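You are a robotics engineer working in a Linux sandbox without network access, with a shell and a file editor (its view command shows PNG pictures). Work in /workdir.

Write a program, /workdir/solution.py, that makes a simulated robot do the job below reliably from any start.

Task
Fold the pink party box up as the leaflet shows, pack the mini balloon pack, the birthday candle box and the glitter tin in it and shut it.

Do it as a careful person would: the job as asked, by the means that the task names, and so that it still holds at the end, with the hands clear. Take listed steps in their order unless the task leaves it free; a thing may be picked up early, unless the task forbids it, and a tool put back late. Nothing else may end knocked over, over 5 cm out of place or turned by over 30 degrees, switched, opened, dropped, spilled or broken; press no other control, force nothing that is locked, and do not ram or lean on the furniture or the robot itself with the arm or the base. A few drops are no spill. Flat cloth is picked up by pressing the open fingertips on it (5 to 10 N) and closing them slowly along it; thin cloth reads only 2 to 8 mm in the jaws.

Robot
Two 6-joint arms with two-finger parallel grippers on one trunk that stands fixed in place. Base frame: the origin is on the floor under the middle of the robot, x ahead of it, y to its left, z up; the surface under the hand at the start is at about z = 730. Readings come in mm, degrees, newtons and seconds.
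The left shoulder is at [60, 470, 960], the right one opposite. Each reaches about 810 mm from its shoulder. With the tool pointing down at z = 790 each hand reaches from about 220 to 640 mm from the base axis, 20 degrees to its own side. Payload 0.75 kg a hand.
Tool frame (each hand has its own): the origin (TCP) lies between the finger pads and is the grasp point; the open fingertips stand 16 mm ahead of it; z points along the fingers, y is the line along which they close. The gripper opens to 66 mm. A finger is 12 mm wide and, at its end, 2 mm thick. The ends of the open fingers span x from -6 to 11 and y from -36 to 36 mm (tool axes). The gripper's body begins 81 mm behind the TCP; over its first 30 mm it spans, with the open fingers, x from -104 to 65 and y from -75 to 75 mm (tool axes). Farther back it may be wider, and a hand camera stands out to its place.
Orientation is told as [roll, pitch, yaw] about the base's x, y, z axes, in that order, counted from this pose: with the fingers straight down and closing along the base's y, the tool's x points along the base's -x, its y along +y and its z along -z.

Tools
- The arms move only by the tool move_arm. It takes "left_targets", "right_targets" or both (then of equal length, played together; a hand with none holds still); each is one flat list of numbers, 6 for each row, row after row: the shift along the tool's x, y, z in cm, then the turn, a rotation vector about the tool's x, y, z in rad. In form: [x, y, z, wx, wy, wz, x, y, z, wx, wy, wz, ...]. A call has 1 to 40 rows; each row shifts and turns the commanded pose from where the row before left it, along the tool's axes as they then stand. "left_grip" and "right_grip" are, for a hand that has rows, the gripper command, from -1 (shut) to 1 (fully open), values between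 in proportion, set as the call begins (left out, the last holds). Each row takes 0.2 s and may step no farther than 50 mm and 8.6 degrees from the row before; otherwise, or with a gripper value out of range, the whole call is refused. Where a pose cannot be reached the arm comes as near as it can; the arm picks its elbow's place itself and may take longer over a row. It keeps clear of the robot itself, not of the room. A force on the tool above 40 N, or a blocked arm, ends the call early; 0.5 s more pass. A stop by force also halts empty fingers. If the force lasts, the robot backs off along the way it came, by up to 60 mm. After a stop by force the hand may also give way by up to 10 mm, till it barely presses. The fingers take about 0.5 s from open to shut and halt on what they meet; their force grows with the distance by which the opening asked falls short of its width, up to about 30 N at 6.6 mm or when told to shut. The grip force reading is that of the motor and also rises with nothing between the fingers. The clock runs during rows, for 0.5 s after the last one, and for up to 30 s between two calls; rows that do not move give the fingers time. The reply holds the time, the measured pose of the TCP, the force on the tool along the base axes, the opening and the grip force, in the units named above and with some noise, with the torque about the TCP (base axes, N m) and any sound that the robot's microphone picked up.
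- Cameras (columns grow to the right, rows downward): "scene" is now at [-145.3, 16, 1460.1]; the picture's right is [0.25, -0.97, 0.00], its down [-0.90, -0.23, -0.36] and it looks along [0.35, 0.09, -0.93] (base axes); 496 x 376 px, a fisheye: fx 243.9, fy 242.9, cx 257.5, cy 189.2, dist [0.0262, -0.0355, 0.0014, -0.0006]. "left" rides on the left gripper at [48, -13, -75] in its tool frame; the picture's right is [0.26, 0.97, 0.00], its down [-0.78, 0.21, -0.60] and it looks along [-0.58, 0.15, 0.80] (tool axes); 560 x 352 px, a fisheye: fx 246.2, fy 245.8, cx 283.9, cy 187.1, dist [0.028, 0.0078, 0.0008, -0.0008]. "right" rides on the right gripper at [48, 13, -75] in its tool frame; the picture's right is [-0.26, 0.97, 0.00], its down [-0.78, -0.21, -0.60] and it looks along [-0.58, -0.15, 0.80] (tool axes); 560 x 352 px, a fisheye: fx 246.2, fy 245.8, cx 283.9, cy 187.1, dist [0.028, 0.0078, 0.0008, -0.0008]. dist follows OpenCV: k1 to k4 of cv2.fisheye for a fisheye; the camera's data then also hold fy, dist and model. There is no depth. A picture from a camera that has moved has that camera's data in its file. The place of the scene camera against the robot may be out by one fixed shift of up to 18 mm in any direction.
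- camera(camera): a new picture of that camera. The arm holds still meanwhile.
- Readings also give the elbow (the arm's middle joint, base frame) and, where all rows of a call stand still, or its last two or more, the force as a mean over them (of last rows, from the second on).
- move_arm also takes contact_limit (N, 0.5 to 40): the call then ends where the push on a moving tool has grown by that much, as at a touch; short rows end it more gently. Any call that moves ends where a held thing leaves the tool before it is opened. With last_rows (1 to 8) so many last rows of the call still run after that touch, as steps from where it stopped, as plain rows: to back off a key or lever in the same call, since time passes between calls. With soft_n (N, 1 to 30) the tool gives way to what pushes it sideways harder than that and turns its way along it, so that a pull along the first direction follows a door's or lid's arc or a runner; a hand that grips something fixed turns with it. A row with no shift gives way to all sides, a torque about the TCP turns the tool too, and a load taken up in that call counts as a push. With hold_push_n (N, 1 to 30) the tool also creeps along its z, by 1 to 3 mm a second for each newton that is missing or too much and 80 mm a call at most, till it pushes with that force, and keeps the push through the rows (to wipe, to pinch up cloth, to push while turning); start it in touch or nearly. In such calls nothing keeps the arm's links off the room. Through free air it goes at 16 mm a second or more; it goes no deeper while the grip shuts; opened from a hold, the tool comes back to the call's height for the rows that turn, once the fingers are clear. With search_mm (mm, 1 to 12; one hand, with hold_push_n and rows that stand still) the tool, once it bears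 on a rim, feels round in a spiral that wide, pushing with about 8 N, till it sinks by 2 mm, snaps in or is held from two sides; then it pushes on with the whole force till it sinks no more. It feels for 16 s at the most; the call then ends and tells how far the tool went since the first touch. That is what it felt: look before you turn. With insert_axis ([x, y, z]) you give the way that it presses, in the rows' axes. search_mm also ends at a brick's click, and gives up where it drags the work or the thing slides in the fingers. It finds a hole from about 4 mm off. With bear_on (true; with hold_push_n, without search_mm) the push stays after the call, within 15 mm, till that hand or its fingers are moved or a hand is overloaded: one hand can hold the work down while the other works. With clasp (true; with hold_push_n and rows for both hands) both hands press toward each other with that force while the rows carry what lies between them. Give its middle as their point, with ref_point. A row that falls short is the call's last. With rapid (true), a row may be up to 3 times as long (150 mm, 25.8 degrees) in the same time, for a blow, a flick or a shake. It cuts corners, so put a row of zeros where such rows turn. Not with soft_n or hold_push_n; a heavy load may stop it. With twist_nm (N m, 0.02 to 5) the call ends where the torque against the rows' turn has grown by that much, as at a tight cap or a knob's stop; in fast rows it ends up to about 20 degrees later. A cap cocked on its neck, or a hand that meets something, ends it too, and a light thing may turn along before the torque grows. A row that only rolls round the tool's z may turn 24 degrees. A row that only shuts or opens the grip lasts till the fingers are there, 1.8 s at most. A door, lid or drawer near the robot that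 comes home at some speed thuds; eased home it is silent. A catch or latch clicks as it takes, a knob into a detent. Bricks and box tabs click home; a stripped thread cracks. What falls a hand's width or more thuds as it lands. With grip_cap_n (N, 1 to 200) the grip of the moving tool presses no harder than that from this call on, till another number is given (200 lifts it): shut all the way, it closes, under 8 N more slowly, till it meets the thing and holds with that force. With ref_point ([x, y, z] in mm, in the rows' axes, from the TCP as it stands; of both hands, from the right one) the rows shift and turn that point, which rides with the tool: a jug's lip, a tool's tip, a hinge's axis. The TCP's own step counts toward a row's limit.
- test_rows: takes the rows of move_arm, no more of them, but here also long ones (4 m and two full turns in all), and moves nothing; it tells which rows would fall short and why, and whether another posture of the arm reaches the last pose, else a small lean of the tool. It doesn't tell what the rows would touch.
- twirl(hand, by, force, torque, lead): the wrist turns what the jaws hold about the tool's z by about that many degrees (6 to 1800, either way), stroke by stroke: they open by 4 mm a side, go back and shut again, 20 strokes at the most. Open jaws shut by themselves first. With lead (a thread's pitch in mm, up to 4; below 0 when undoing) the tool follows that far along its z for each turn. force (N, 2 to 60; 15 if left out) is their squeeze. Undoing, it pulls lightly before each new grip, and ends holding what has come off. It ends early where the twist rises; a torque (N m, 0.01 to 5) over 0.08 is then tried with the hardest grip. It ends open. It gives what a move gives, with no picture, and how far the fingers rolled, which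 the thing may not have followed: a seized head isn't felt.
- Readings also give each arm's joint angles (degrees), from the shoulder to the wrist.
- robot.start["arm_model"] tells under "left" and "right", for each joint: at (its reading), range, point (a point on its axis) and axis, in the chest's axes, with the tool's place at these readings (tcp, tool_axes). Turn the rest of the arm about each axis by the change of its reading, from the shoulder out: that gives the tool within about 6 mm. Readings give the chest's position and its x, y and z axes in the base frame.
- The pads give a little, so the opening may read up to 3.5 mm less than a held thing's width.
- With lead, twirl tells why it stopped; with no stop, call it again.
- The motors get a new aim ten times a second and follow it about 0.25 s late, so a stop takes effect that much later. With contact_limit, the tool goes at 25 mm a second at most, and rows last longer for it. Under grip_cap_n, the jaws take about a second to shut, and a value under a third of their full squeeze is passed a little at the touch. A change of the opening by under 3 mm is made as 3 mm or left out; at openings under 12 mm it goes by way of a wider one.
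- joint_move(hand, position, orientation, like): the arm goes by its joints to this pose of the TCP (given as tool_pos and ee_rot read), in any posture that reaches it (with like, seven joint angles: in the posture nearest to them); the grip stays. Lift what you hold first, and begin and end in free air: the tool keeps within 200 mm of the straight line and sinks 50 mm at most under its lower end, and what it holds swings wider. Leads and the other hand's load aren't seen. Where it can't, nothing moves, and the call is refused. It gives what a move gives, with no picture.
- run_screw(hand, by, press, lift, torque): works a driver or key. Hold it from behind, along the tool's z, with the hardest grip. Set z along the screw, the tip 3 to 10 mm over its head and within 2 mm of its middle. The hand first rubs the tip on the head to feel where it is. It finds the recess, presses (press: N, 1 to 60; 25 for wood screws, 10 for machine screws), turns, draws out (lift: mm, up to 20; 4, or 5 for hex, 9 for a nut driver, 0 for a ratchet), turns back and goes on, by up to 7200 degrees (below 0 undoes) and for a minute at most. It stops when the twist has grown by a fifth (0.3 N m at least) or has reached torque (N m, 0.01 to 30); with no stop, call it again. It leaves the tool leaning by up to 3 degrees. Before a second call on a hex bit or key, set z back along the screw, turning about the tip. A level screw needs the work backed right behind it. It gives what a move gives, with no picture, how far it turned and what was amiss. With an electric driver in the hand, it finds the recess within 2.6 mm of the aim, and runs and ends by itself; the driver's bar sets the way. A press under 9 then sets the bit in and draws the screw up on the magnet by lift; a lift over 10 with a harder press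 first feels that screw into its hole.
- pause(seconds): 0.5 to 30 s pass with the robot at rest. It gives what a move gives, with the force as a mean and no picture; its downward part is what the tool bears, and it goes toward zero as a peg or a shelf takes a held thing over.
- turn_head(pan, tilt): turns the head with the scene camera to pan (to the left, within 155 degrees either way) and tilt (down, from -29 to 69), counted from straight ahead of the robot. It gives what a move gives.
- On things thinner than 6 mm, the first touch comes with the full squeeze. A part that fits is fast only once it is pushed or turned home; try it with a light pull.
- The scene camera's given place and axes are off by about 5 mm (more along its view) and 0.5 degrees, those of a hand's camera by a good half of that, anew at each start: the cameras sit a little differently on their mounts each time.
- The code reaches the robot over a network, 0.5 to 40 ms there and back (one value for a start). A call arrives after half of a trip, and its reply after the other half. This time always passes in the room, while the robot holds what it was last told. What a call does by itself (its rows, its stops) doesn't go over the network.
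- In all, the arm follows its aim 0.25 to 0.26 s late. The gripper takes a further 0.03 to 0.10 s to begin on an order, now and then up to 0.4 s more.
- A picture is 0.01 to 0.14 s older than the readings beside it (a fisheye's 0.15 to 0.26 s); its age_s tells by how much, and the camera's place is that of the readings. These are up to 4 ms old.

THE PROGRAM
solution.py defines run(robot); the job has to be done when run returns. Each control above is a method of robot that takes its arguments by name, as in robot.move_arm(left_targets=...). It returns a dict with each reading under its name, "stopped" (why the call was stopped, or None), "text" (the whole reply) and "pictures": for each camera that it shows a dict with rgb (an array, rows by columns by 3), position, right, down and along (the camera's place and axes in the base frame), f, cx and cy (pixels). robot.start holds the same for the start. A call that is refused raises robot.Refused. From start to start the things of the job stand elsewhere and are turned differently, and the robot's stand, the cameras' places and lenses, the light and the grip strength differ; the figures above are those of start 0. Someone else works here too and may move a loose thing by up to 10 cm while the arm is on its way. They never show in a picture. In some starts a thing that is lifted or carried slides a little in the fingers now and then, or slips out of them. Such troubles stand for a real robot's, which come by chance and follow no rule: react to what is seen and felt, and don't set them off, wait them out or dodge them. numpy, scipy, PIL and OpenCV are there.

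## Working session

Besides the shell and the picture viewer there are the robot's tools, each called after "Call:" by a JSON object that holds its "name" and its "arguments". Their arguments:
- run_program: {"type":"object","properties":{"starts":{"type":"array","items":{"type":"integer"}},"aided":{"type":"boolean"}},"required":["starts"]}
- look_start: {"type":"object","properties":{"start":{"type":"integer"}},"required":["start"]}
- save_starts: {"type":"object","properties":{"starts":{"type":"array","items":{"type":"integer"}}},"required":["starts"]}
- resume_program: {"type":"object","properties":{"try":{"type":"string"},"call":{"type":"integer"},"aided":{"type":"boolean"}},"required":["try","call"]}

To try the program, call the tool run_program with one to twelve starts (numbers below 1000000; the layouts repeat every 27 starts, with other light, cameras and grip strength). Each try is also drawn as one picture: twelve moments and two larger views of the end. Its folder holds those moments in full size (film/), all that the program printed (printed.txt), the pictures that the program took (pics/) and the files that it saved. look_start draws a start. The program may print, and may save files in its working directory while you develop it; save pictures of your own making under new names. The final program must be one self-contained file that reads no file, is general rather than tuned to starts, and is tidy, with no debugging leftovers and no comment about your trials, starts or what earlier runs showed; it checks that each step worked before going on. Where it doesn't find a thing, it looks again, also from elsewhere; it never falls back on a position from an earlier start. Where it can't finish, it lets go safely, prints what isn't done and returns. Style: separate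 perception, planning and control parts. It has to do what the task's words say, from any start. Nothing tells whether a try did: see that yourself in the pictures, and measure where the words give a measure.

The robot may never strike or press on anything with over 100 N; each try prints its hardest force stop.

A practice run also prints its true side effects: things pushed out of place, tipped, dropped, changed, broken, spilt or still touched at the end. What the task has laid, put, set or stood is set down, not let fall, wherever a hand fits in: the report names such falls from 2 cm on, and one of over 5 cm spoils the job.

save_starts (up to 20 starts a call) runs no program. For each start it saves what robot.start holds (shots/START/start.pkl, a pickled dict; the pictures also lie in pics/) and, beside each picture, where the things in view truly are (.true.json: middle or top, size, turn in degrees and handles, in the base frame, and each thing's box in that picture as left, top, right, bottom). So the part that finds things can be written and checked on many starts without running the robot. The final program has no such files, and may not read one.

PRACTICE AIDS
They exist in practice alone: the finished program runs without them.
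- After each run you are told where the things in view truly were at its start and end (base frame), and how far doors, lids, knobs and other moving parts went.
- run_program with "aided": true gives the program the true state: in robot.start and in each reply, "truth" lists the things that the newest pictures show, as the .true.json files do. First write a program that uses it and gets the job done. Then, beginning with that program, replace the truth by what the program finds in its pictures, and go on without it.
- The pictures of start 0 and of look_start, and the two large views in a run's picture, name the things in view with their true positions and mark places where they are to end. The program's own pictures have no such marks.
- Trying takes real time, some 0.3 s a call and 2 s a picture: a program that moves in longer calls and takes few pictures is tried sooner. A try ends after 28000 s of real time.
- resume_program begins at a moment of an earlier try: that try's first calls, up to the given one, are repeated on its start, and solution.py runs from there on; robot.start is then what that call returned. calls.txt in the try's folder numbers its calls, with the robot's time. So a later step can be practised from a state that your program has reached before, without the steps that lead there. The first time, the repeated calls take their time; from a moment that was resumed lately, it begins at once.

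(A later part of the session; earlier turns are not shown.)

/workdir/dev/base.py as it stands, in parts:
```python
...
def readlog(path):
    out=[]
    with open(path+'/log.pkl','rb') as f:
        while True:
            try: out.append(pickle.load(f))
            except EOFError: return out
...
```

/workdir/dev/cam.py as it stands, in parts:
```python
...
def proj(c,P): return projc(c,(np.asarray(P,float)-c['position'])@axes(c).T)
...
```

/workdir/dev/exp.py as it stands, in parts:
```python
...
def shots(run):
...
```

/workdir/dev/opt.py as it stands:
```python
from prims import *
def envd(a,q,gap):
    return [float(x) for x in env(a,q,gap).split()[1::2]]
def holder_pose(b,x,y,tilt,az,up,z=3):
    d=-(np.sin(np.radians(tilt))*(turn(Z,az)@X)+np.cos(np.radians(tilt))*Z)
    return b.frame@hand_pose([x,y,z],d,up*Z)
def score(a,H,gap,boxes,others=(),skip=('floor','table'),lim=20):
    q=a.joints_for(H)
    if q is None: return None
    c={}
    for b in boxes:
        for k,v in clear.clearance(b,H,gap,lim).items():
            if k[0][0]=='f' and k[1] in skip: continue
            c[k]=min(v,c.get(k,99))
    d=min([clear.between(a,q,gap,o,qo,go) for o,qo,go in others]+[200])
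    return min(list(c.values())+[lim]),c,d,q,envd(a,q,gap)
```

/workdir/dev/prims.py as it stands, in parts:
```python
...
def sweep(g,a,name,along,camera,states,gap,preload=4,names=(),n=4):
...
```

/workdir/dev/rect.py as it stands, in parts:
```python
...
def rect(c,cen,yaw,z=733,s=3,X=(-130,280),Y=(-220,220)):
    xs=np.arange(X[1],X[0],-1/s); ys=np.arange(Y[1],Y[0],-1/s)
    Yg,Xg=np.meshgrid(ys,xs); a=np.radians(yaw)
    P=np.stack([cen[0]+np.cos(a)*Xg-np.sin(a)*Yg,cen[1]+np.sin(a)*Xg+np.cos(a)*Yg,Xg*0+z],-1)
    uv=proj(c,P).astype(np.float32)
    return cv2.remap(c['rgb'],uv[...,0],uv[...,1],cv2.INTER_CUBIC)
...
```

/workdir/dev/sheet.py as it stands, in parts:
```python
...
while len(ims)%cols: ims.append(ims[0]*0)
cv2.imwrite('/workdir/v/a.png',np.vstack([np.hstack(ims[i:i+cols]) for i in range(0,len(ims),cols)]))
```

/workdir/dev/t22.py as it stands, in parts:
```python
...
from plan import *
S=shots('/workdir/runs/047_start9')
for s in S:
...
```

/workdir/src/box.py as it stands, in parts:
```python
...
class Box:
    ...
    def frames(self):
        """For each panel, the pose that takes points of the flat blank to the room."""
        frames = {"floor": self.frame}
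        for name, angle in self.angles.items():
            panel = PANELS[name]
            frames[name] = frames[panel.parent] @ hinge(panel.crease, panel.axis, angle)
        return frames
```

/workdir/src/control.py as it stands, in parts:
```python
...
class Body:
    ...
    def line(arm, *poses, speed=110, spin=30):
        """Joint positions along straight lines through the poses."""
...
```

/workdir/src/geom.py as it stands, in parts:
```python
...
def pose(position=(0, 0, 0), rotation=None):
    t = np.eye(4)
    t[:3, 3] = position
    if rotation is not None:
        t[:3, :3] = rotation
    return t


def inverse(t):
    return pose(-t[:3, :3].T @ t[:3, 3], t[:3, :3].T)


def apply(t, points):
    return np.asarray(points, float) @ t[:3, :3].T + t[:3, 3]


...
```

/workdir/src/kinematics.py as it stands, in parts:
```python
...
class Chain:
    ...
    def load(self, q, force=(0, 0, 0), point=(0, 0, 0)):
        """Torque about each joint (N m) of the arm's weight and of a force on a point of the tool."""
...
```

Call:
{"name": "resume_program", "arguments": {"try": "runs/050_start9", "call": 229, "aided": true}}

```text
start 9: the program ran to its end; ended at 335 s after 26 calls; force stops 0; side effects: partybox left side is still touched; partybox left inner is still touched; partybox right front ear is still touched; partybox right back ear is still touched; picture: runs/051_start9/film.png
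truly, at the start (base frame, mm): pink party box middle [358.0, 220.0, 731.0], turned -92.0 degrees; mini balloon pack middle [347.0, -141.0, 747.0], turned 90.0 degrees; pink party box inside top [362.0, 220.0, 733.0], turned -92.0 degrees; birthday candle box middle [517.0, -151.0, 747.0], turned 83.0 degrees; glitter tin middle [432.0, -146.0, 747.0], turned 86.0 degrees; pink party box back wall middle [437.0, 218.0, 731.0], turned to -0.0 degrees (shut 90.0, open 0.0); pink party box right back ear middle [433.0, 116.0, 731.0], turned to 0.0 degrees (shut 90.0, open 0.0); pink party box front wall middle [280.0, 222.0, 731.0], turned to 0.0 degrees (shut 90.0, open 0.0); pink party box right outer wall middle [355.0, 109.0, 731.0], turned to -0.0 degrees (shut 90.0, open 0.0); pink party box left back ear middle [439.0, 320.0, 731.0], turned to 0.0 degrees (shut 90.0, open 0.0); pink party box left outer wall middle [362.0, 331.0, 731.0], turned to -0.0 degrees (shut 90.0, open 0.0); pink party box lid middle [515.0, 215.0, 731.0], turned to -0.0 degrees (shut 90.0, open 0.0); pink party box right wall top middle [354.0, 78.0, 731.0], turned to -0.0 degrees (shut 90.0, open 0.0); pink party box right front ear middle [278.0, 120.0, 731.0], turned to -0.0 degrees (shut 90.0, open 0.0); pink party box left wall top middle [362.0, 362.0, 731.0], turned to -0.0 degrees (shut 90.0, open 0.0); pink party box right lid wing middle [513.0, 124.0, 731.0], turned to 0.0 degrees (shut 90.0, open 0.0)
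truly, at the end (base frame, mm): pink party box middle [349.0, 164.0, 731.0], turned -86.0 degrees; mini balloon pack middle [347.0, -141.0, 747.0], turned 90.0 degrees; pink party box inside top [353.0, 164.0, 733.0], turned -86.0 degrees; glitter tin middle [432.0, -146.0, 747.0], turned 86.0 degrees; pink party box left outer wall middle [343.0, 247.0, 759.0], turned to 90.3 degrees (shut 90.0, open 0.0); pink party box left inner wall middle [343.0, 240.0, 763.0], turned to 115.5 degrees (shut 90.0, open 0.0); pink party box right front ear middle [323.0, 67.0, 757.0], turned to 50.2 degrees (shut 90.0, open 0.0); pink party box left wall top middle [343.0, 243.0, 788.0], turned to 64.3 degrees (shut 90.0, open 0.0); pink party box right back ear middle [388.0, 75.0, 758.0], turned to 60.4 degrees (shut 90.0, open 0.0); pink party box left back ear middle [372.0, 246.0, 758.0], turned to 89.8 degrees (shut 90.0, open 0.0); pink party box right outer wall middle [357.0, 53.0, 732.0], turned to 1.1 degrees (shut 90.0, open 0.0); pink party box right wall top middle [360.0, 22.0, 733.0], turned to 5.5 degrees (shut 90.0, open 0.0); pink party box right inner wall middle [361.0, 3.0, 755.0], turned to 46.3 degrees (shut 90.0, open 0.0); pink party box right lid wing middle [408.0, 76.0, 837.0], turned to 0.1 degrees (shut 90.0, open 0.0); pink party box front wall middle [298.0, 160.0, 759.0], turned to 91.6 degrees (shut 90.0, open 0.0); pink party box back wall middle [400.0, 168.0, 759.0], turned to 89.9 degrees (shut 90.0, open 0.0)
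truly, parts that move: pink party box back wall turns from 90 (shut) to 0 (open) degrees: -0 at the start, -0 to 89.9 on the way, 89.9 at the end; pink party box right back ear turns from 90 (shut) to 0 (open) degrees: 0 at the start, 0 to 88.1 on the way, 60.4 at the end; pink party box front wall turns from 90 (shut) to 0 (open) degrees: 0 at the start, 0 to 91.6 on the way, 91.6 at the end; pink party box right outer wall turns from 90 (shut) to 0 (open) degrees: -0 at the start, -0.1 to 6.1 on the way, 1.1 at the end; pink party box left back ear turns from 90 (shut) to 0 (open) degrees: 0 at the start, 0 to 98.6 on the way, 89.8 at the end; pink party box left outer wall turns from 90 (shut) to 0 (open) degrees: -0 at the start, -0 to 93 on the way, 90.3 at the end; pink party box lid turns from 90 (shut) to 0 (open) degrees: -0 at the start, -0 to -0 on the way, -0 at the end; pink party box right wall top turns from 90 (shut) to 0 (open) degrees: -0 at the start, -0 to 5.5 on the way, 5.5 at the end
320s roll 5 [-17 81 13] e [-0 0 -0] g8.7 F [-4 5 9] low=90 lwt=63 liw=116 bw=88 fw=90 [350 159 4] t0
321s roll 10 [-16 81 15] e [1 -3 2] g9.9 F [-5 6 10] low=90 lwt=66 liw=114 bw=88 fw=91 [350 159 4] t1
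322s roll 14 [-16 83 16] e [1 -5 2] g12.3 F [-4 6 11] low=90 lwt=69 liw=111 bw=88 fw=91 [351 159 3] t1
323s roll 18 [-16 84 16] e [2 -6 2] g15.3 F [-3 5 11] low=90 lwt=71 liw=109 bw=88 fw=91 [351 159 3] t1
325s roll 22 [-16 85 17] e [2 -8 2] g18.0 F [-2 3 11] low=90 lwt=72 liw=108 bw=88 fw=91 [351 159 3] t2
326s back [-16 81 11] e [2 1 -3] g8.1 F [7 -7 5] low=90 lwt=61 liw=119 bw=89 fw=91 [351 159 4] t0
328s open [-20 84 9] e [-3 4 -5] g24.3 F [2 -3 3] low=90 lwt=59 liw=116 bw=89 fw=92 [351 159 4] t0
331s cap [-24 80 27] e [-7 3 -11] g8.7 F [2 -6 -4] low=90 lwt=60 liw=120 bw=89 fw=91 [350 162 4] t4
332s wipe [-24 81 18] e [-8 5 -12] g8.4 F [-0 -3 3] low=90 lwt=63 liw=117 bw=90 fw=92 [349 163 4] t1
333s wipe [-24 80 15] e [-8 5 -6] g8.4 F [-0 -4 21] low=90 lwt=63 liw=117 bw=90 fw=92 [349 164 4] t0
335s wipe [-23 80 8] e [-7 5 -5] g8.7 F [-4 1 21] low=90 lwt=64 liw=116 bw=90 fw=92 [349 164 4] t0
```

```bash
cd /workdir/dev; python3 - <<'E'
from t19 import *
import json
T={t['name']:t for n in (9,) for c in('scene','left','right') for t in json.load(open('/workdir/shots/%d/pics/000_%s.true.json'%(n,c)))['things']}
for n,t in T.items():
    if 'left' in n or n.endswith('box') and 'pink' in n or 'wall' in n and 'right' not in n: print({k:v for k,v in t.items() if k not in('box','bbox','kind','axis','shut','open')})
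E
ls ../runs/051_start9/pics ../runs/051_start9/film | tr '\n' ' '
```

```text
{'name': 'pink party box', 'centre': [358.0, 220.0, 731.0], 'size': [166.0, 103.0, 3.0], 'yaw': -92.0, 'tilt': 0, 'foot_top_z': [730.0, 733.0]}
{'name': 'pink party box back wall', 'centre': [437.0, 218.0, 731.0], 'moves': 'turns', 'pivot': [410.0, 219.0, 731.0], 'now': -0.0, 'shut_open': [90.0, 0.0]}
{'name': 'pink party box front wall', 'centre': [280.0, 222.0, 731.0], 'moves': 'turns', 'pivot': [307.0, 222.0, 731.0], 'now': 0.0, 'shut_open': [90.0, 0.0]}
{'name': 'pink party box left back ear', 'centre': [439.0, 320.0, 731.0], 'handles': [[436.0, 337.0, 731.0]], 'moves': 'turns', 'pivot': [440.0, 298.0, 731.0], 'now': 0.0, 'shut_open': [90.0, 0.0]}
{'name': 'pink party box left outer wall', 'centre': [362.0, 331.0, 731.0], 'moves': 'turns', 'pivot': [361.0, 303.0, 731.0], 'now': -0.0, 'shut_open': [90.0, 0.0]}
{'name': 'pink party box left wall top', 'centre': [362.0, 362.0, 731.0], 'moves': 'turns', 'pivot': [362.0, 358.0, 731.0], 'now': -0.0, 'shut_open': [90.0, 0.0]}
../runs/051_start9/film: 00_274s.png 01_289s.png 02_318s.png 03_318s.png 04_321s.png 05_322s.png 06_325s.png 07_326s.png 08_331s.png 09_332s.png 10_335s.png 11_335s.png  ../runs/051_start9/pics: 265_scene.json 265_scene.png 266_scene.json 266_scene.png 268_scene.json 268_scene.png 269_left.json 269_left.png 270_right.json 270_right.png 272_scene.json 272_scene.png 274_scene.json 274_scene.png 276_scene.json 276_scene.png 278_scene.json 278_scene.png 280_scene.json 280_scene.png 282_scene.json 282_scene.png 285_scene.json 285_scene.png 287_scene.json 287_scene.png 289_scene.json 289_scene.png 291_scene.json 291_scene.png 
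```

View /workdir/runs/051_start9/film.png

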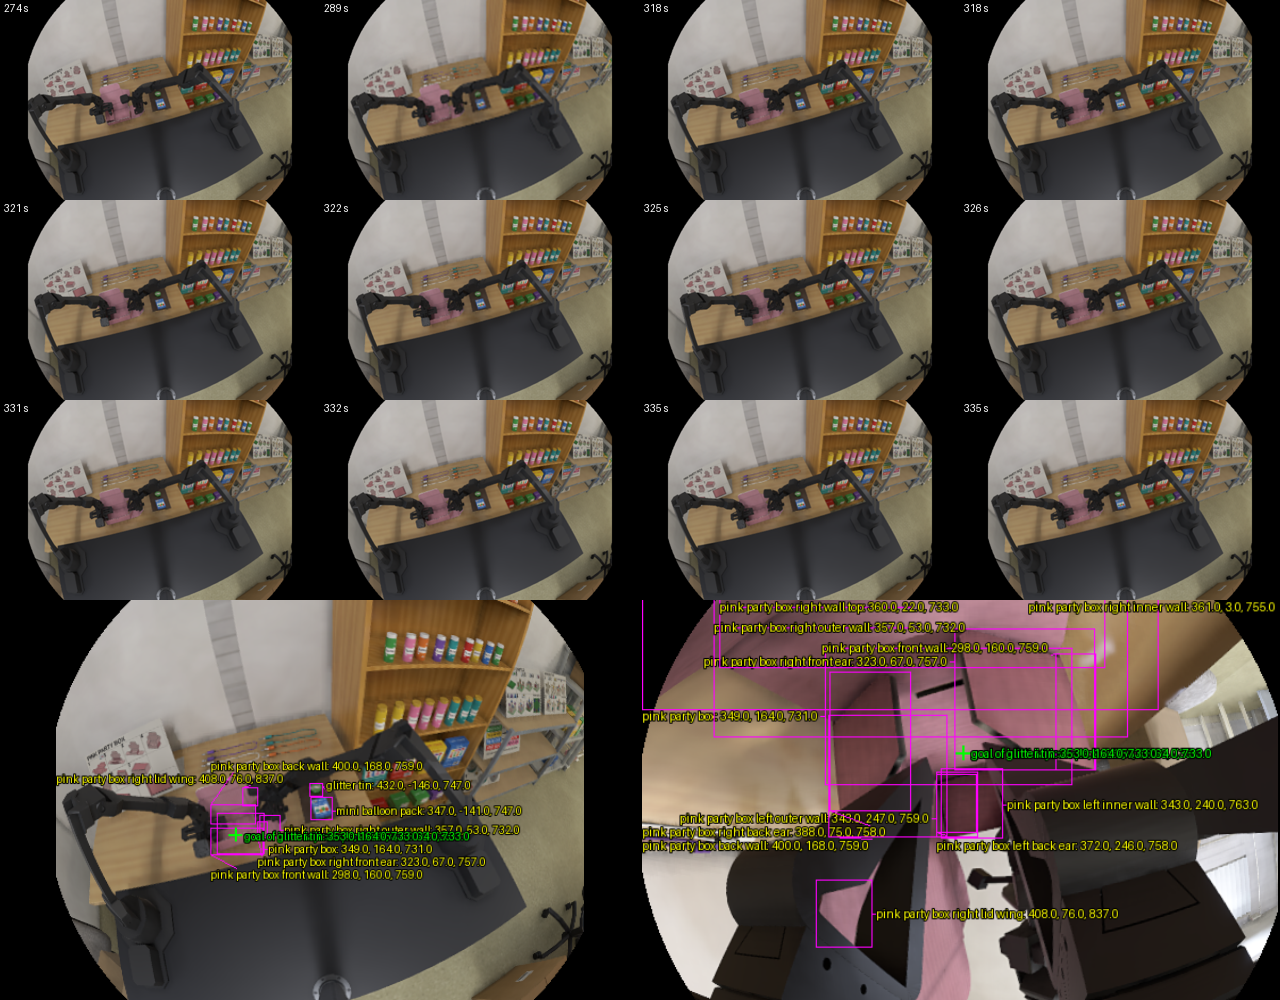

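```bash
cd /workdir/dev; cat cam.py rect.py | cut -c1-200; python3 - <<'E'
from t19 import *
S=shots('/workdir/runs/051_start9'); print([(s['num'],s['cam']) for s in S if s['cam']!='scene'])
S=shots('/workdir/runs/049_start9'); print([(s['num'],s['cam']) for s in S if s['cam']!='scene'])
for s in S[:1]+S[-1:]:
  t=s['truth']; t=t['things'] if isinstance(t,dict) else t
  for x in t:
    if 'left inner' in x['name'] or 'left wall top' in x['name']: print(x)
E
```

```text
import numpy as np, json, cv2
def load(path):
    c=json.load(open(path[:-4]+'.json')); c['rgb']=cv2.imread(path)[:,:,::-1].copy(); return c
def axes(c): return np.array([c['right'],c['down'],c['along']],float)
def projc(c,q):
    r=np.hypot(q[...,0],q[...,1])+1e-9; th=np.arctan2(r,q[...,2]); k=c['dist']; t2=th*th
    d=th*(1+t2*(k[0]+t2*(k[1]+t2*(k[2]+t2*k[3]))))
    return np.stack([c['cx']+c['f']*d*q[...,0]/r,c['cy']+c['fy']*d*q[...,1]/r],-1)
def proj(c,P): return projc(c,(np.asarray(P,float)-c['position'])@axes(c).T)
def rayc(c,uv):
    uv=np.asarray(uv,float); x=(uv[...,0]-c['cx'])/c['f']; y=(uv[...,1]-c['cy'])/c['fy']; d=np.hypot(x,y)+1e-9; k=c['dist']; th=d.copy()
    for i in range(10):
        t2=th*th; th=d/(1+t2*(k[0]+t2*(k[1]+t2*(k[2]+t2*k[3]))))
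    return np.stack([np.sin(th)*x/d,np.sin(th)*y/d,np.cos(th)],-1)
def ray(c,uv): return rayc(c,uv)@axes(c)
def onz(c,uv,z):
    d=ray(c,uv); p=np.array(c['position']); return p+d*((z-p[2])/d[...,2])[...,None]
import sys;sys.path.insert(0,'/workdir/dev')
from cam import *
def rect(c,cen,yaw,z=733,s=3,X=(-130,280),Y=(-220,220)):
    xs=np.arange(X[1],X[0],-1/s); ys=np.arange(Y[1],Y[0],-1/s)
    Yg,Xg=np.meshgrid(ys,xs); a=np.radians(yaw)
    P=np.stack([cen[0]+np.cos(a)*Xg-np.sin(a)*Yg,cen[1]+np.sin(a)*Xg+np.cos(a)*Yg,Xg*0+z],-1)
    uv=proj(c,P).astype(np.float32)
    return cv2.remap(c['rgb'],uv[...,0],uv[...,1],cv2.INTER_CUBIC)
if __name__=='__main__':
    a=rect(load('runs/003_start0/pics/009_left.png'),(308,209),-8,s=1.7)
    b=rect(load('runs/003_start0/pics/011_left.png'),(308,209),-8,s=1.7)
    cv2.imwrite('v/a.png',np.hstack([a,b])[:,:,::-1])
[(4, 'left'), (5, 'right')]
[(101, 'right'), (102, 'left'), (136, 'left'), (137, 'right'), (155, 'left')]
{'name': 'pink party box left inner wall', 'centre': [362.0, 391.0, 744.0], 'handles': [[363.0, 408.0, 753.0]], 'moves': 'turns', 'axis': [1.0, -0.03, 0.0], 'pivot': [362.0, 368.0, 732.0], 'now': 26.8, 'shut_open': [90.0, 0.0]}
{'name': 'pink party box left wall top', 'centre': [362.0, 364.0, 732.0], 'moves': 'turns', 'axis': [1.0, -0.03, 0.0], 'pivot': [361.0, 361.0, 731.0], 'now': 1.2, 'shut_open': [90.0, 0.0]}
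{'name': 'pink party box left inner wall', 'centre': [346.0, 225.0, 768.0], 'handles': [[346.0, 217.0, 750.0]], 'moves': 'turns', 'axis': [1.0, 0.04, 0.0], 'pivot': [345.0, 236.0, 792.0], 'now': 122.6, 'shut_open': [90.0, 0.0]}
{'name': 'pink party box left wall top', 'centre': [345.0, 238.0, 789.0], 'moves': 'turns', 'axis': [1.0, 0.04, 0.0], 'pivot': [345.0, 240.0, 786.0], 'now': 32.7, 'shut_open': [90.0, 0.0]}
```

```bash
cd /workdir/dev; python3 - <<'E'
from t19 import *
from rect import *
a=cv2.imread('/workdir/runs/051_start9/pics/270_right.png')
S=shots('/workdir/runs/051_start9'); c=[s for s in S if s['cam']=='right'][0]
uv=proj(c,apply(Box(*c['box'][0]).frame,[0,77,10])); print(uv); u,v=uv.astype(int)
z=cv2.resize(a[max(v-45,0):v+45,u-70:u+70],None,fx=4,fy=4,interpolation=cv2.INTER_CUBIC)
ims=[cv2.resize(a,(560,360)),cv2.resize(z,(560,360))]
S=shots('/workdir/runs/006_start9'); best=[]
B=Box(358,220,-2)
for s in S:
    if s['cam']=='scene': continue
    for nm,P in(('tab',[0,197,3]),('slot',[0,77,3])):
        p=apply(B.frame,P); uv=proj(s,p)
        if 60<uv[0]<500 and 30<uv[1]<320: best.append((nm,np.linalg.norm(p-s['position']),s))
row=[]
for nm,Yr in(('tab',(180,210)),('slot',(62,92))):
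    s=min([b for b in best if b[0]==nm],key=lambda b:b[1]); print(nm,s[1],apply(inverse(B.frame),s[2]['position']))
    r=rect(s[2],(358,220),-2,s=12,X=(-23.33,23.33),Y=Yr)[:,:,::-1]; r=np.ascontiguousarray(np.rot90(r,-1))
    for k in range(0,30,5): cv2.line(r,(0,k*12),(20,k*12),(0,255,0)); cv2.putText(r,str(Yr[1]-k),(22,k*12+5),0,.4,(0,255,0))
    row.append(cv2.resize(r,(560,360)))
cv2.imwrite('/workdir/v/a.png',np.vstack([np.hstack(ims),np.hstack(row)]))
E
```

```text
[301.7 152.8]Traceback (most recent call last):
  File "<stdin>", line 17, in <module>
ValueError: min() iterable argument is empty
```

View /workdir/v/a.png

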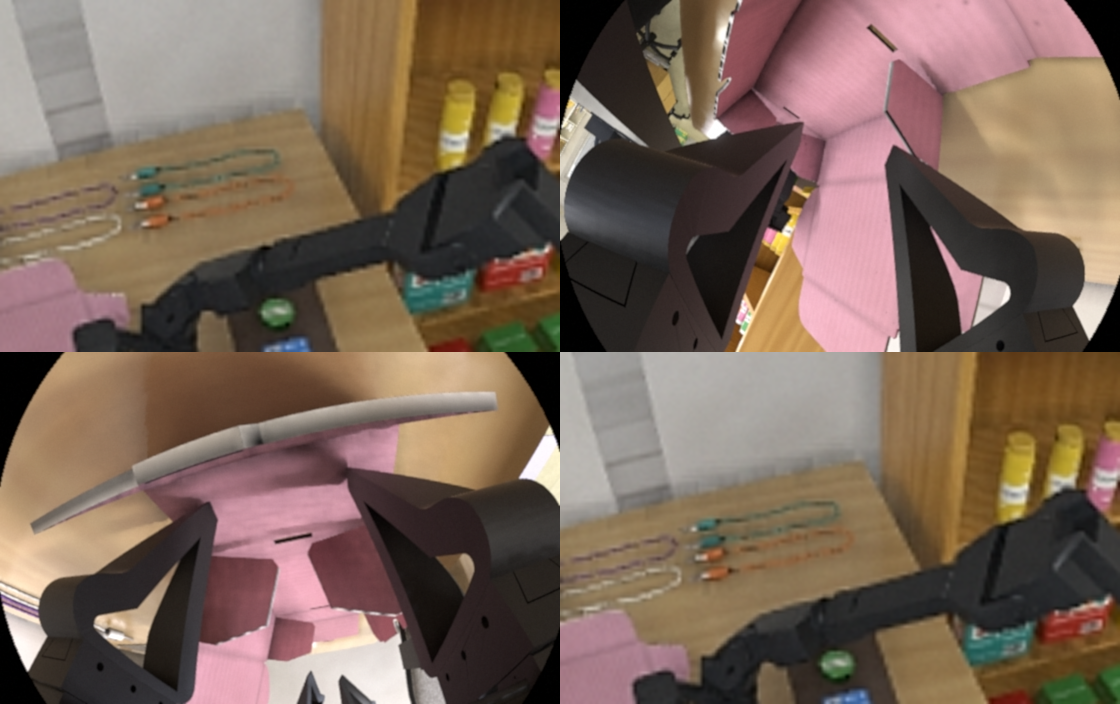

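```bash
cd /workdir/dev; python3 - <<'E'
from t19 import *
from cam import *
a=cv2.imread('/workdir/runs/051_start9/pics/270_right.png')
u,v=301,153
z=cv2.resize(a[v-45:v+45,u-70:u+70],None,fx=4,fy=4,interpolation=cv2.INTER_CUBIC)
ims=[cv2.resize(a,(560,360)),cv2.resize(z,(560,360))]
S=shots('/workdir/runs/047_start9'); row=[]
def rect(s,F,Yr,z):
    xs=np.linspace(-23.33,23.33,560); ys=np.linspace(Yr[0],Yr[1],360); Xg,Yg=np.meshgrid(xs,ys)
    uv=proj(s,apply(F,np.stack([Xg,Yg,Xg*0+z],-1))).astype(np.float32); r=cv2.remap(s['rgb'],uv[...,0],uv[...,1],cv2.INTER_CUBIC)[:,:,::-1].copy()
    for k in range(0,30,5): cv2.line(r,(0,k*12),(20,k*12),(0,255,0)); cv2.putText(r,str(Yr[0]-k),(22,k*12+5),0,.4,(0,255,0))
    return r
s=[s for s in S if s['cam']=='right'][-1]; b=Box(*s['box'][0],s['box'][1]); print(apply(inverse(b.frames()['right inner wall']),s['position']))
row.append(rect(s,b.frames()['right inner wall'],(-180,-210),3)); row.append(rect(s,b.frame,(-62,-92),3))
cv2.imwrite('/workdir/v/a.png',np.vstack([np.hstack(ims),np.hstack(row)]))
E
```

```text
[ -15.6 -231.4    4.3]
```

View /workdir/v/a.png

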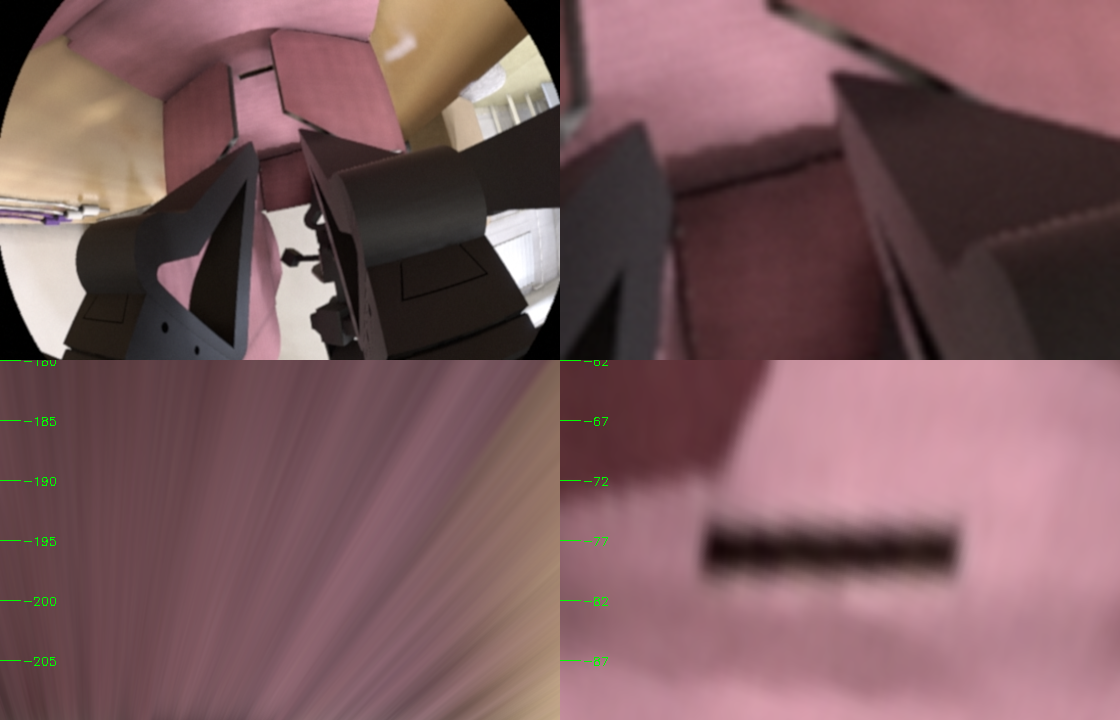

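```bash
cd /workdir
cd dev; cat flat.py cal3.py | cut -c1-260; ls ../runs/006_start9/pics | grep png | tr '\n' ' '
```

```text
import sys;sys.path.insert(0,'/workdir/dev')
from cam import *; from base import *; from rect import rect
from scipy.optimize import least_squares
from scipy.ndimage import map_coordinates
OUT=[(-106.3,0),(-106.3,80),(-104.5,80),(-104,100),(-90,125),(-58,125),(-54.5,121),(-54,125),(-53,125),(-53,138.3),(-49.5,138.3),(-46,197),(46,197),(49.5,138.3),(53,138.3),(53,125),(58,125),(90,125),(104,100),(104.5,76),(109,74),(114,86),(123,96),(136,107),(15
HALF=[(-106.3,14,-106.3,76),(-104.5,84,-104.2,97),(-101.5,104.5,-92,121.5),(-87,125,-61,125),(-53,128,-53,136),(-49,148,-46.3,193),(-42,197,-12,197),(12,197,42,197),(46.3,193,49,148),(53,136,53,128),(61,125,87,125),(92,121.5,101.5,104.5),(104.2,97,104.4,90),(1
def pts(H):
    P=[];N=[];I=[]
    for k,(x0,y0,x1,y1) in enumerate(H):
        n=max(2,int(np.hypot(x1-x0,y1-y0)/3)); t=np.linspace(0,1,n)[:,None]
        p=np.array([x0,y0])*(1-t)+np.array([x1,y1])*t; d=np.array([x1-x0,y1-y0]);d=d/np.linalg.norm(d); nn=np.array([-d[1],d[0]])
        for m in(1,-1):
            P.append(p*[1,m]);N.append(np.tile(nn*[1,m],(n,1)));I+= [k]*n
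    P=np.vstack(P);N=np.vstack(N)
    return np.c_[P,np.full(len(P),3.)],np.c_[N,np.zeros(len(N))],np.array(I)
def pinkness(rgb):
    f=rgb.astype(np.float32)+1; s=f.sum(2)
    return (f[...,2]-f[...,1])/s, (f[...,0]-f[...,1])/s, s/3
def coarse(c,cen,yaw):
    s=0.25; im=rect(c,cen,yaw,s=s,X=(-200,340),Y=(-280,280)); b,r,v=pinkness(im)
    ev=np.where(v<65,0,np.where((b>-0.02)&(r>0.06),1,-1)).astype(np.float32); best=(-1e9,)
    poly=np.array(OUT+[(x,-y) for x,y in OUT[::-1]])
    for a in range(-8,9,2):
        p=poly@Rz(a)[:2,:2].T; t=np.zeros((int(440*s),int(460*s)),np.uint8)
        cv2.fillPoly(t,[np.int32(np.c_[230-p[:,1],290-p[:,0]]*s*16)],1,shift=4)
        m=cv2.matchTemplate(ev,t.astype(np.float32),cv2.TM_CCORR); _,mx,_,loc=cv2.minMaxLoc(m)
        if mx>best[0]: best=(mx,a,50-loc[1]/s,50-loc[0]/s)
    return best[1:]
def fit(c,Rb,tb,H=HALF,its=(14,9,6,4,3,2,2)):
    P,N,I=pts(H); b,r,v=pinkness(c['rgb']); b=cv2.GaussianBlur(b,(0,0),0.7)
    a,dx,dy=coarse(c,tb,np.degrees(np.arctan2(Rb[1,0],Rb[0,0])))
    R=axes(c)@Rb@Rz(a); t=axes(c)@(tb+Rb@[dx,dy,0]-c['position'])
    for w in its:
        uv=projc(c,P@R.T+t); n=projc(c,(P+N*0.5)@R.T+t)-uv; sc=np.linalg.norm(n,axis=1)*2
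        tg=projc(c,(P+np.cross(N,[0,0,1])*0.5)@R.T+t)-uv; nn=np.c_[-tg[:,1],tg[:,0]]; nn/=np.linalg.norm(nn,axis=1)[:,None]; sc=(nn*n).sum(1)*2; n=nn*np.sign(sc)[:,None]; sc=abs(sc)
        s=np.arange(-w-3,w+3.01,0.5); q=uv[:,None]+n[:,None]*s[None,:,None]
        g=lambda im:map_coordinates(im,[q[...,1],q[...,0]],order=1,cval=0)
        B=g(b);V=g(v);Rr=g(r)
        d=B[:,:-12]-B[:,12:]; ok=(np.minimum(V[:,:-12],V[:,12:])>60)&(Rr[:,:-12]>0.05)&(Rr[:,12:]>0.02)
        gr=B[:,4:-8]-B[:,8:-4]
        sco=np.where(ok&(d>0.05),gr,0); j=sco.argmax(1); good=(sco.max(1)>0.02)&(j>0)&(j<sco.shape[1]-1)
        j=np.clip(j,1,sco.shape[1]-2); a=np.arange(len(j)); y0,y1,y2=gr[a,j-1],gr[a,j],gr[a,j+1]
        off=s[6:-6][j]+0.5*np.clip(0.5*(y0-y2)/(y0-2*y1+y2-1e-9),-1,1); tgt=uv+n*off[:,None]
        if good.sum()<60: return None
        def res(x):
            Rn=Ro.from_rotvec(x[:3]).as_matrix()@R
            return ((projc(c,P[good]@Rn.T+t+x[3:])-tgt[good])*n[good]).sum(1)
        sol=least_squares(res,np.zeros(6),loss='cauchy',f_scale=max(0.5,w/5),x_scale=[.01]*3+[1]*3)
        R=Ro.from_rotvec(sol.x[:3]).as_matrix()@R; t=t+sol.x[3:]
    e=res(np.zeros(6))
    c2=dict(c); A=R@Rb.T; c2['right'],c2['down'],c2['along']=A; c2['position']=tb-A.T@t
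    facing=((Rb.T@(c2['position']-tb)-P)*N).sum(1)/np.linalg.norm(Rb.T@(c2['position']-tb)-P,axis=1)
    return dict(c=c2,e=e,P=P[good],N=N[good],n=n[good],tgt=tgt[good],I=I[good],sc=sc[good],facing=facing[good])
def things(o):
    t=o['truth']; t=t['things'] if isinstance(t,dict) else t
    return {x['name']:x for x in t}
if __name__=='__main__':
  for run in sys.argv[1:]:
    log=readlog(run); t=things(log[0][4])['pink party box']; Rb=Rz(t['yaw']+90);tb=np.array(t['centre'][:2]+[730.]); out=[]
    for n,tag,name,k,o in log:
        if name=='move_arm': last=o
        if name=='note:cmd': cmd=k
        if name=='camera':
            c=o['pictures'][k['camera']]; r=fit(c,Rb,tb)
            if r is None: continue
            r.update(side=k['camera'],last=last,c0={a:b for a,b in c.items() if a!='rgb'},cmd=cmd,num=n); r['c'].pop('rgb'); out.append(r)
    pickle.dump((log[0][4],Rb,tb,out),open(run+'/fits.pkl','wb'))
    print(len(out),np.round([np.median(abs(r['e'])) for r in out],1),[len(r['e']) for r in out])
    I,e,f=[np.concatenate([r[k] for r in out]) for k in('I','e','facing')]; sc=np.concatenate([r['sc'] for r in out])
    print([round(float(np.median((-e/sc)[I==k])),2) for k in range(len(HALF))])
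    print([round(float(np.median((-e/sc)[(f>a)&(f<a+.3)])),2) for a in np.arange(-.9,.9,.3)])
import sys;sys.path.insert(0,'/workdir/dev')
from cal1 import *
from cal2 import info
from scipy.sparse import lil_matrix
sets=[prep(rn,s) for rn in ['runs/006_start9','runs/006_start13'] for s in('left','right')]
H=np.array(HALF,float); nS=len(H)
def nominal(side):
    m=1 if side=='left' else -1
    al=np.array([-0.58,0.15*m,0.8]); ri=np.array([0.26*m,0.97,0]); return np.array([48,-13*m,-75.])
for K,D,Rc,pc,tb in sets:
    print(np.round(Rc.T,4).tolist())
    for r in D:
        r['Rb']=None
runs=[pickle.load(open(rn+'/fits.pkl','rb'))[1] for rn in ['runs/006_start9','runs/006_start13']]
for K,D,Rc,pc,tb in sets:
    for r in D:
        h=H[r['I']]; a=np.c_[r['P'][:,0],abs(r['P'][:,1])]; r['f']=np.linalg.norm(a-h[:,:2],axis=1)/np.linalg.norm(h[:,2:]-h[:,:2],axis=1)
def res(x,split=False):
    seg=x[:2*nS].reshape(-1,2); k=x[2*nS:2*nS+2]; o=[]
    for i,(K,D,Rc,pc,tb) in enumerate(sets):
        y=x[2*nS+2+i*17:][:17]; Rb=Rz(y[15])@runs[i//2]; pc=nominal(D[0]['side']); oo=[]
        for r in D:
            p,R=K.fk(r['q']+y[:6]); p=p+y[12:15]; pp=p+R@(pc+y[6:9]); RR=R@Ro.from_rotvec(np.radians(y[9:12])).as_matrix()@Rc
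            s=slice(None,None,2); I=r['I'][s]; f=r['f'][s]
            W=(r['P'][s]+r['N'][s]*(seg[I,0]*(1-f)+seg[I,1]*f+k[0]/r['sc'][s]+k[1]*np.maximum(r['facing'][s],0))[:,None])@Rb.T+tb
            c=dict(r['c0']); c['f']=c['f']*(1+y[16]/100); c['fy']=c['fy']*(1+y[16]/100)
            oo.append(((projc(c,(W-pp)@RR)-r['tgt'][s])*r['n'][s]).sum(1))
        if split: print(np.median(abs(np.concatenate(oo))).round(3),y)
        o+=oo+[y/np.array([5]*6+[4]*3+[.5]*3+[10]*3+[.3,1])]
    return np.concatenate(o+[seg.ravel()/3])
s=least_squares(res,np.zeros(2*nS+2+17*4),max_nfev=5,x_scale="jac")
s=least_squares(res,s.x,loss='soft_l1',f_scale=0.4,max_nfev=60,x_scale="jac")
res(s.x,True); print(s.x[2*nS:2*nS+2]); seg=s.x[:2*nS].reshape(-1,2)
d=H[:,2:]-H[:,:2]; d/=np.linalg.norm(d,axis=1)[:,None]; n=np.c_[-d[:,1],d[:,0]]
print(np.round(H+np.c_[n*seg[:,:1],n*seg[:,1:]],1).tolist())
000_left.png 000_right.png 000_scene.png 003_left.png 006_left.png 008_left.png 011_left.png 013_left.png 015_left.png 018_left.png 020_left.png 022_left.png 025_left.png 027_left.png 029_left.png 032_left.png 034_left.png 036_left.png 039_left.png 041_left.png 043_left.png 046_left.png 048_left.png 050_left.png 053_left.png 055_left.png 057_left.png 060_left.png 062_left.png 064_left.png 067_left.png 069_left.png 071_left.png 074_left.png 076_left.png 078_left.png 081_left.png 083_left.png 086_left.png 088_left.png 090_left.png 092_left.png 095_left.png 099_right.png 101_right.png 103_right.png 105_right.png 108_right.png 110_right.png 112_right.png 115_right.png 117_right.png 119_right.png 122_right.png 124_right.png 126_right.png 129_right.png 131_right.png 133_right.png 
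```

```bash
cd /workdir/dev; python3 - <<'E'
from t19 import *
from cam import *
import pickle
st,Rb,tb,out=pickle.load(open('/workdir/runs/006_start9/fits.pkl','rb'))
log={n:o for n,tag,name,k,o in readlog('/workdir/runs/006_start9') if name=='camera'}
F=pose(tb,Rb); C=[]
for r in out:
    c=dict(r['c']); c['rgb']=log[r['num']]['pictures'][r['side']]['rgb']
    for m in(1,-1):
        p=apply(F,[0,m*197,3]); uv=proj(c,p); cp=apply(inverse(F),c['position'])
        if 40<uv[0]<520 and 20<uv[1]<330 and c['rgb'][int(uv[1]),int(uv[0])].mean()>70: C.append((np.linalg.norm(p-c['position']),m,cp,c))
C.sort(key=lambda c:c[0]); ims=[]
A=[c for c in C if c[2][1]*c[1]<190][:2]+[c for c in C if c[2][1]*c[1]>200][:2]
for d,m,cp,c in A:
    print(round(d),m,cp)
    Xg,Yg=np.meshgrid(np.linspace(-28,28,560),np.linspace(187,207,200)); uv=proj(c,apply(F,np.stack([Xg,m*Yg,Xg*0+3],-1))).astype(np.float32)
    r=cv2.remap(c['rgb'],uv[...,0],uv[...,1],cv2.INTER_CUBIC)[:,:,::-1].copy()
    for k in range(3,20,5): cv2.line(r,(0,k*10),(30,k*10),(0,255,0)); cv2.putText(r,str(187+k),(32,k*10+5),0,.4,(0,90,0))
    ims.append(r)
cv2.imwrite('/workdir/v/a.png',np.vstack([np.hstack(ims[:2]),np.hstack(ims[2:])]))
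E
```

```text
196 1 [-73.4 135.6 174.1]
212 -1 [ 21.6 -78.5 177.1]Traceback (most recent call last):
  File "<stdin>", line 20, in <module>
    return _nx.concatenate(arrs, 1, dtype=dtype, casting=casting)
           ~~~~~~~~~~~~~~~^^^^^^^^^^^^^^^^^^^^^^^^^^^^^^^^^^^^^^^
ValueError: need at least one array to concatenate
```

View /workdir/v/a.png

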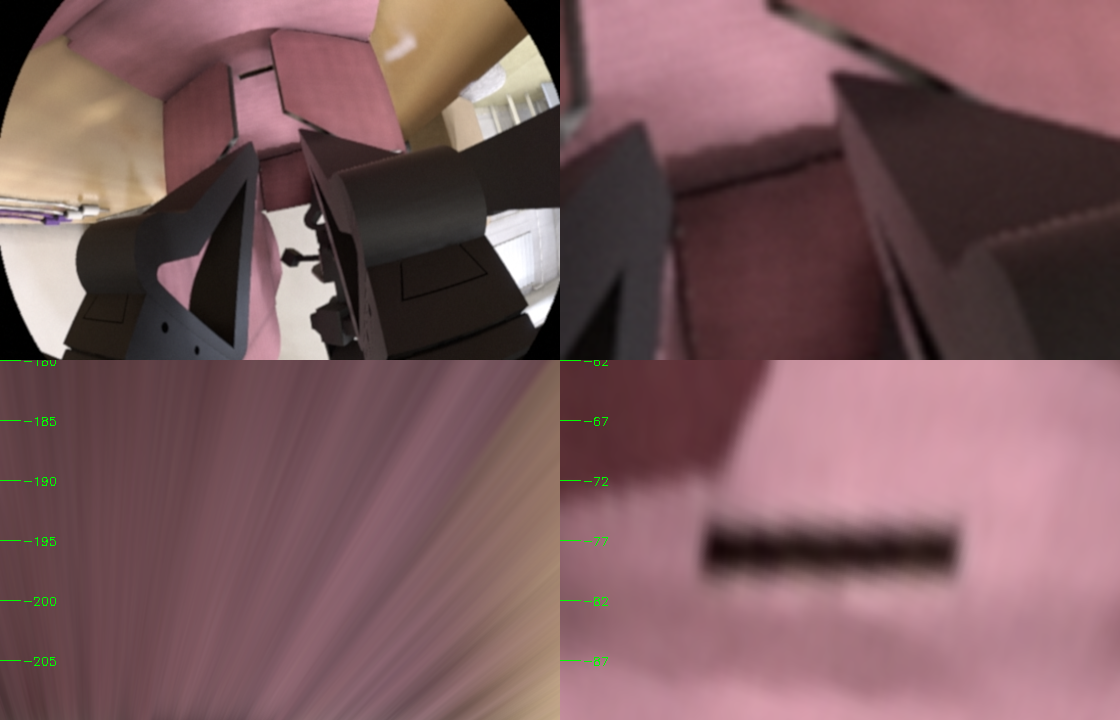

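```bash
cd /workdir/dev; python3 - <<'E'
from t19 import *
from cam import *
import pickle
st,Rb,tb,out=pickle.load(open('/workdir/runs/006_start9/fits.pkl','rb'))
log={n:o for n,tag,name,k,o in readlog('/workdir/runs/006_start9') if name=='camera'}
F=pose(tb,Rb); C=[]
for r in out:
    c=dict(r['c']); c['rgb']=log[r['num']]['pictures'][r['side']]['rgb']
    for m in(1,-1):
        p=apply(F,[0,m*197,3]); uv=proj(c,p); cp=apply(inverse(F),c['position'])
        if 40<uv[0]<520 and 20<uv[1]<330 and c['rgb'][int(uv[1]),int(uv[0])].mean()>70: C.append((np.linalg.norm(p-c['position']),m,cp,c))
C.sort(key=lambda c:c[0]); ims=[]
Xg,Yg=np.meshgrid(np.linspace(-28,28,448),np.linspace(187,207,160))
for m0 in(1,-1):
  acc=[]
  for d,m,cp,c in [c for c in C if c[1]==m0][:8]:
    uv=proj(c,apply(F,np.stack([Xg,m*Yg,Xg*0+3],-1))).astype(np.float32); acc.append(cv2.remap(c['rgb'],uv[...,0],uv[...,1],cv2.INTER_CUBIC))
  r=np.median(acc,0).astype(np.uint8)[:,:,::-1].copy(); p=r[...,0].astype(float)-r[...,1]
  for x0,x1 in((60,120),(205,243),(330,390)):
    v=p[:,x0:x1].mean(1); print(m0,x0,187+np.argmax(v<(v[:20].mean()+v[-20:].mean())/2)/8)
  for k in range(3,20,5): cv2.line(r,(0,k*8),(30,k*8),(0,255,0)); cv2.putText(r,str(187+k),(32,k*8+5),0,.4,(0,90,0))
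  ims.append(r)
cv2.imwrite('/workdir/v/a.png',np.hstack(ims))
E
```

```text
1 60 196.875
1 205 199.75
1 330 197.0
-1 60 196.875
-1 205 199.5
-1 330 196.75
```

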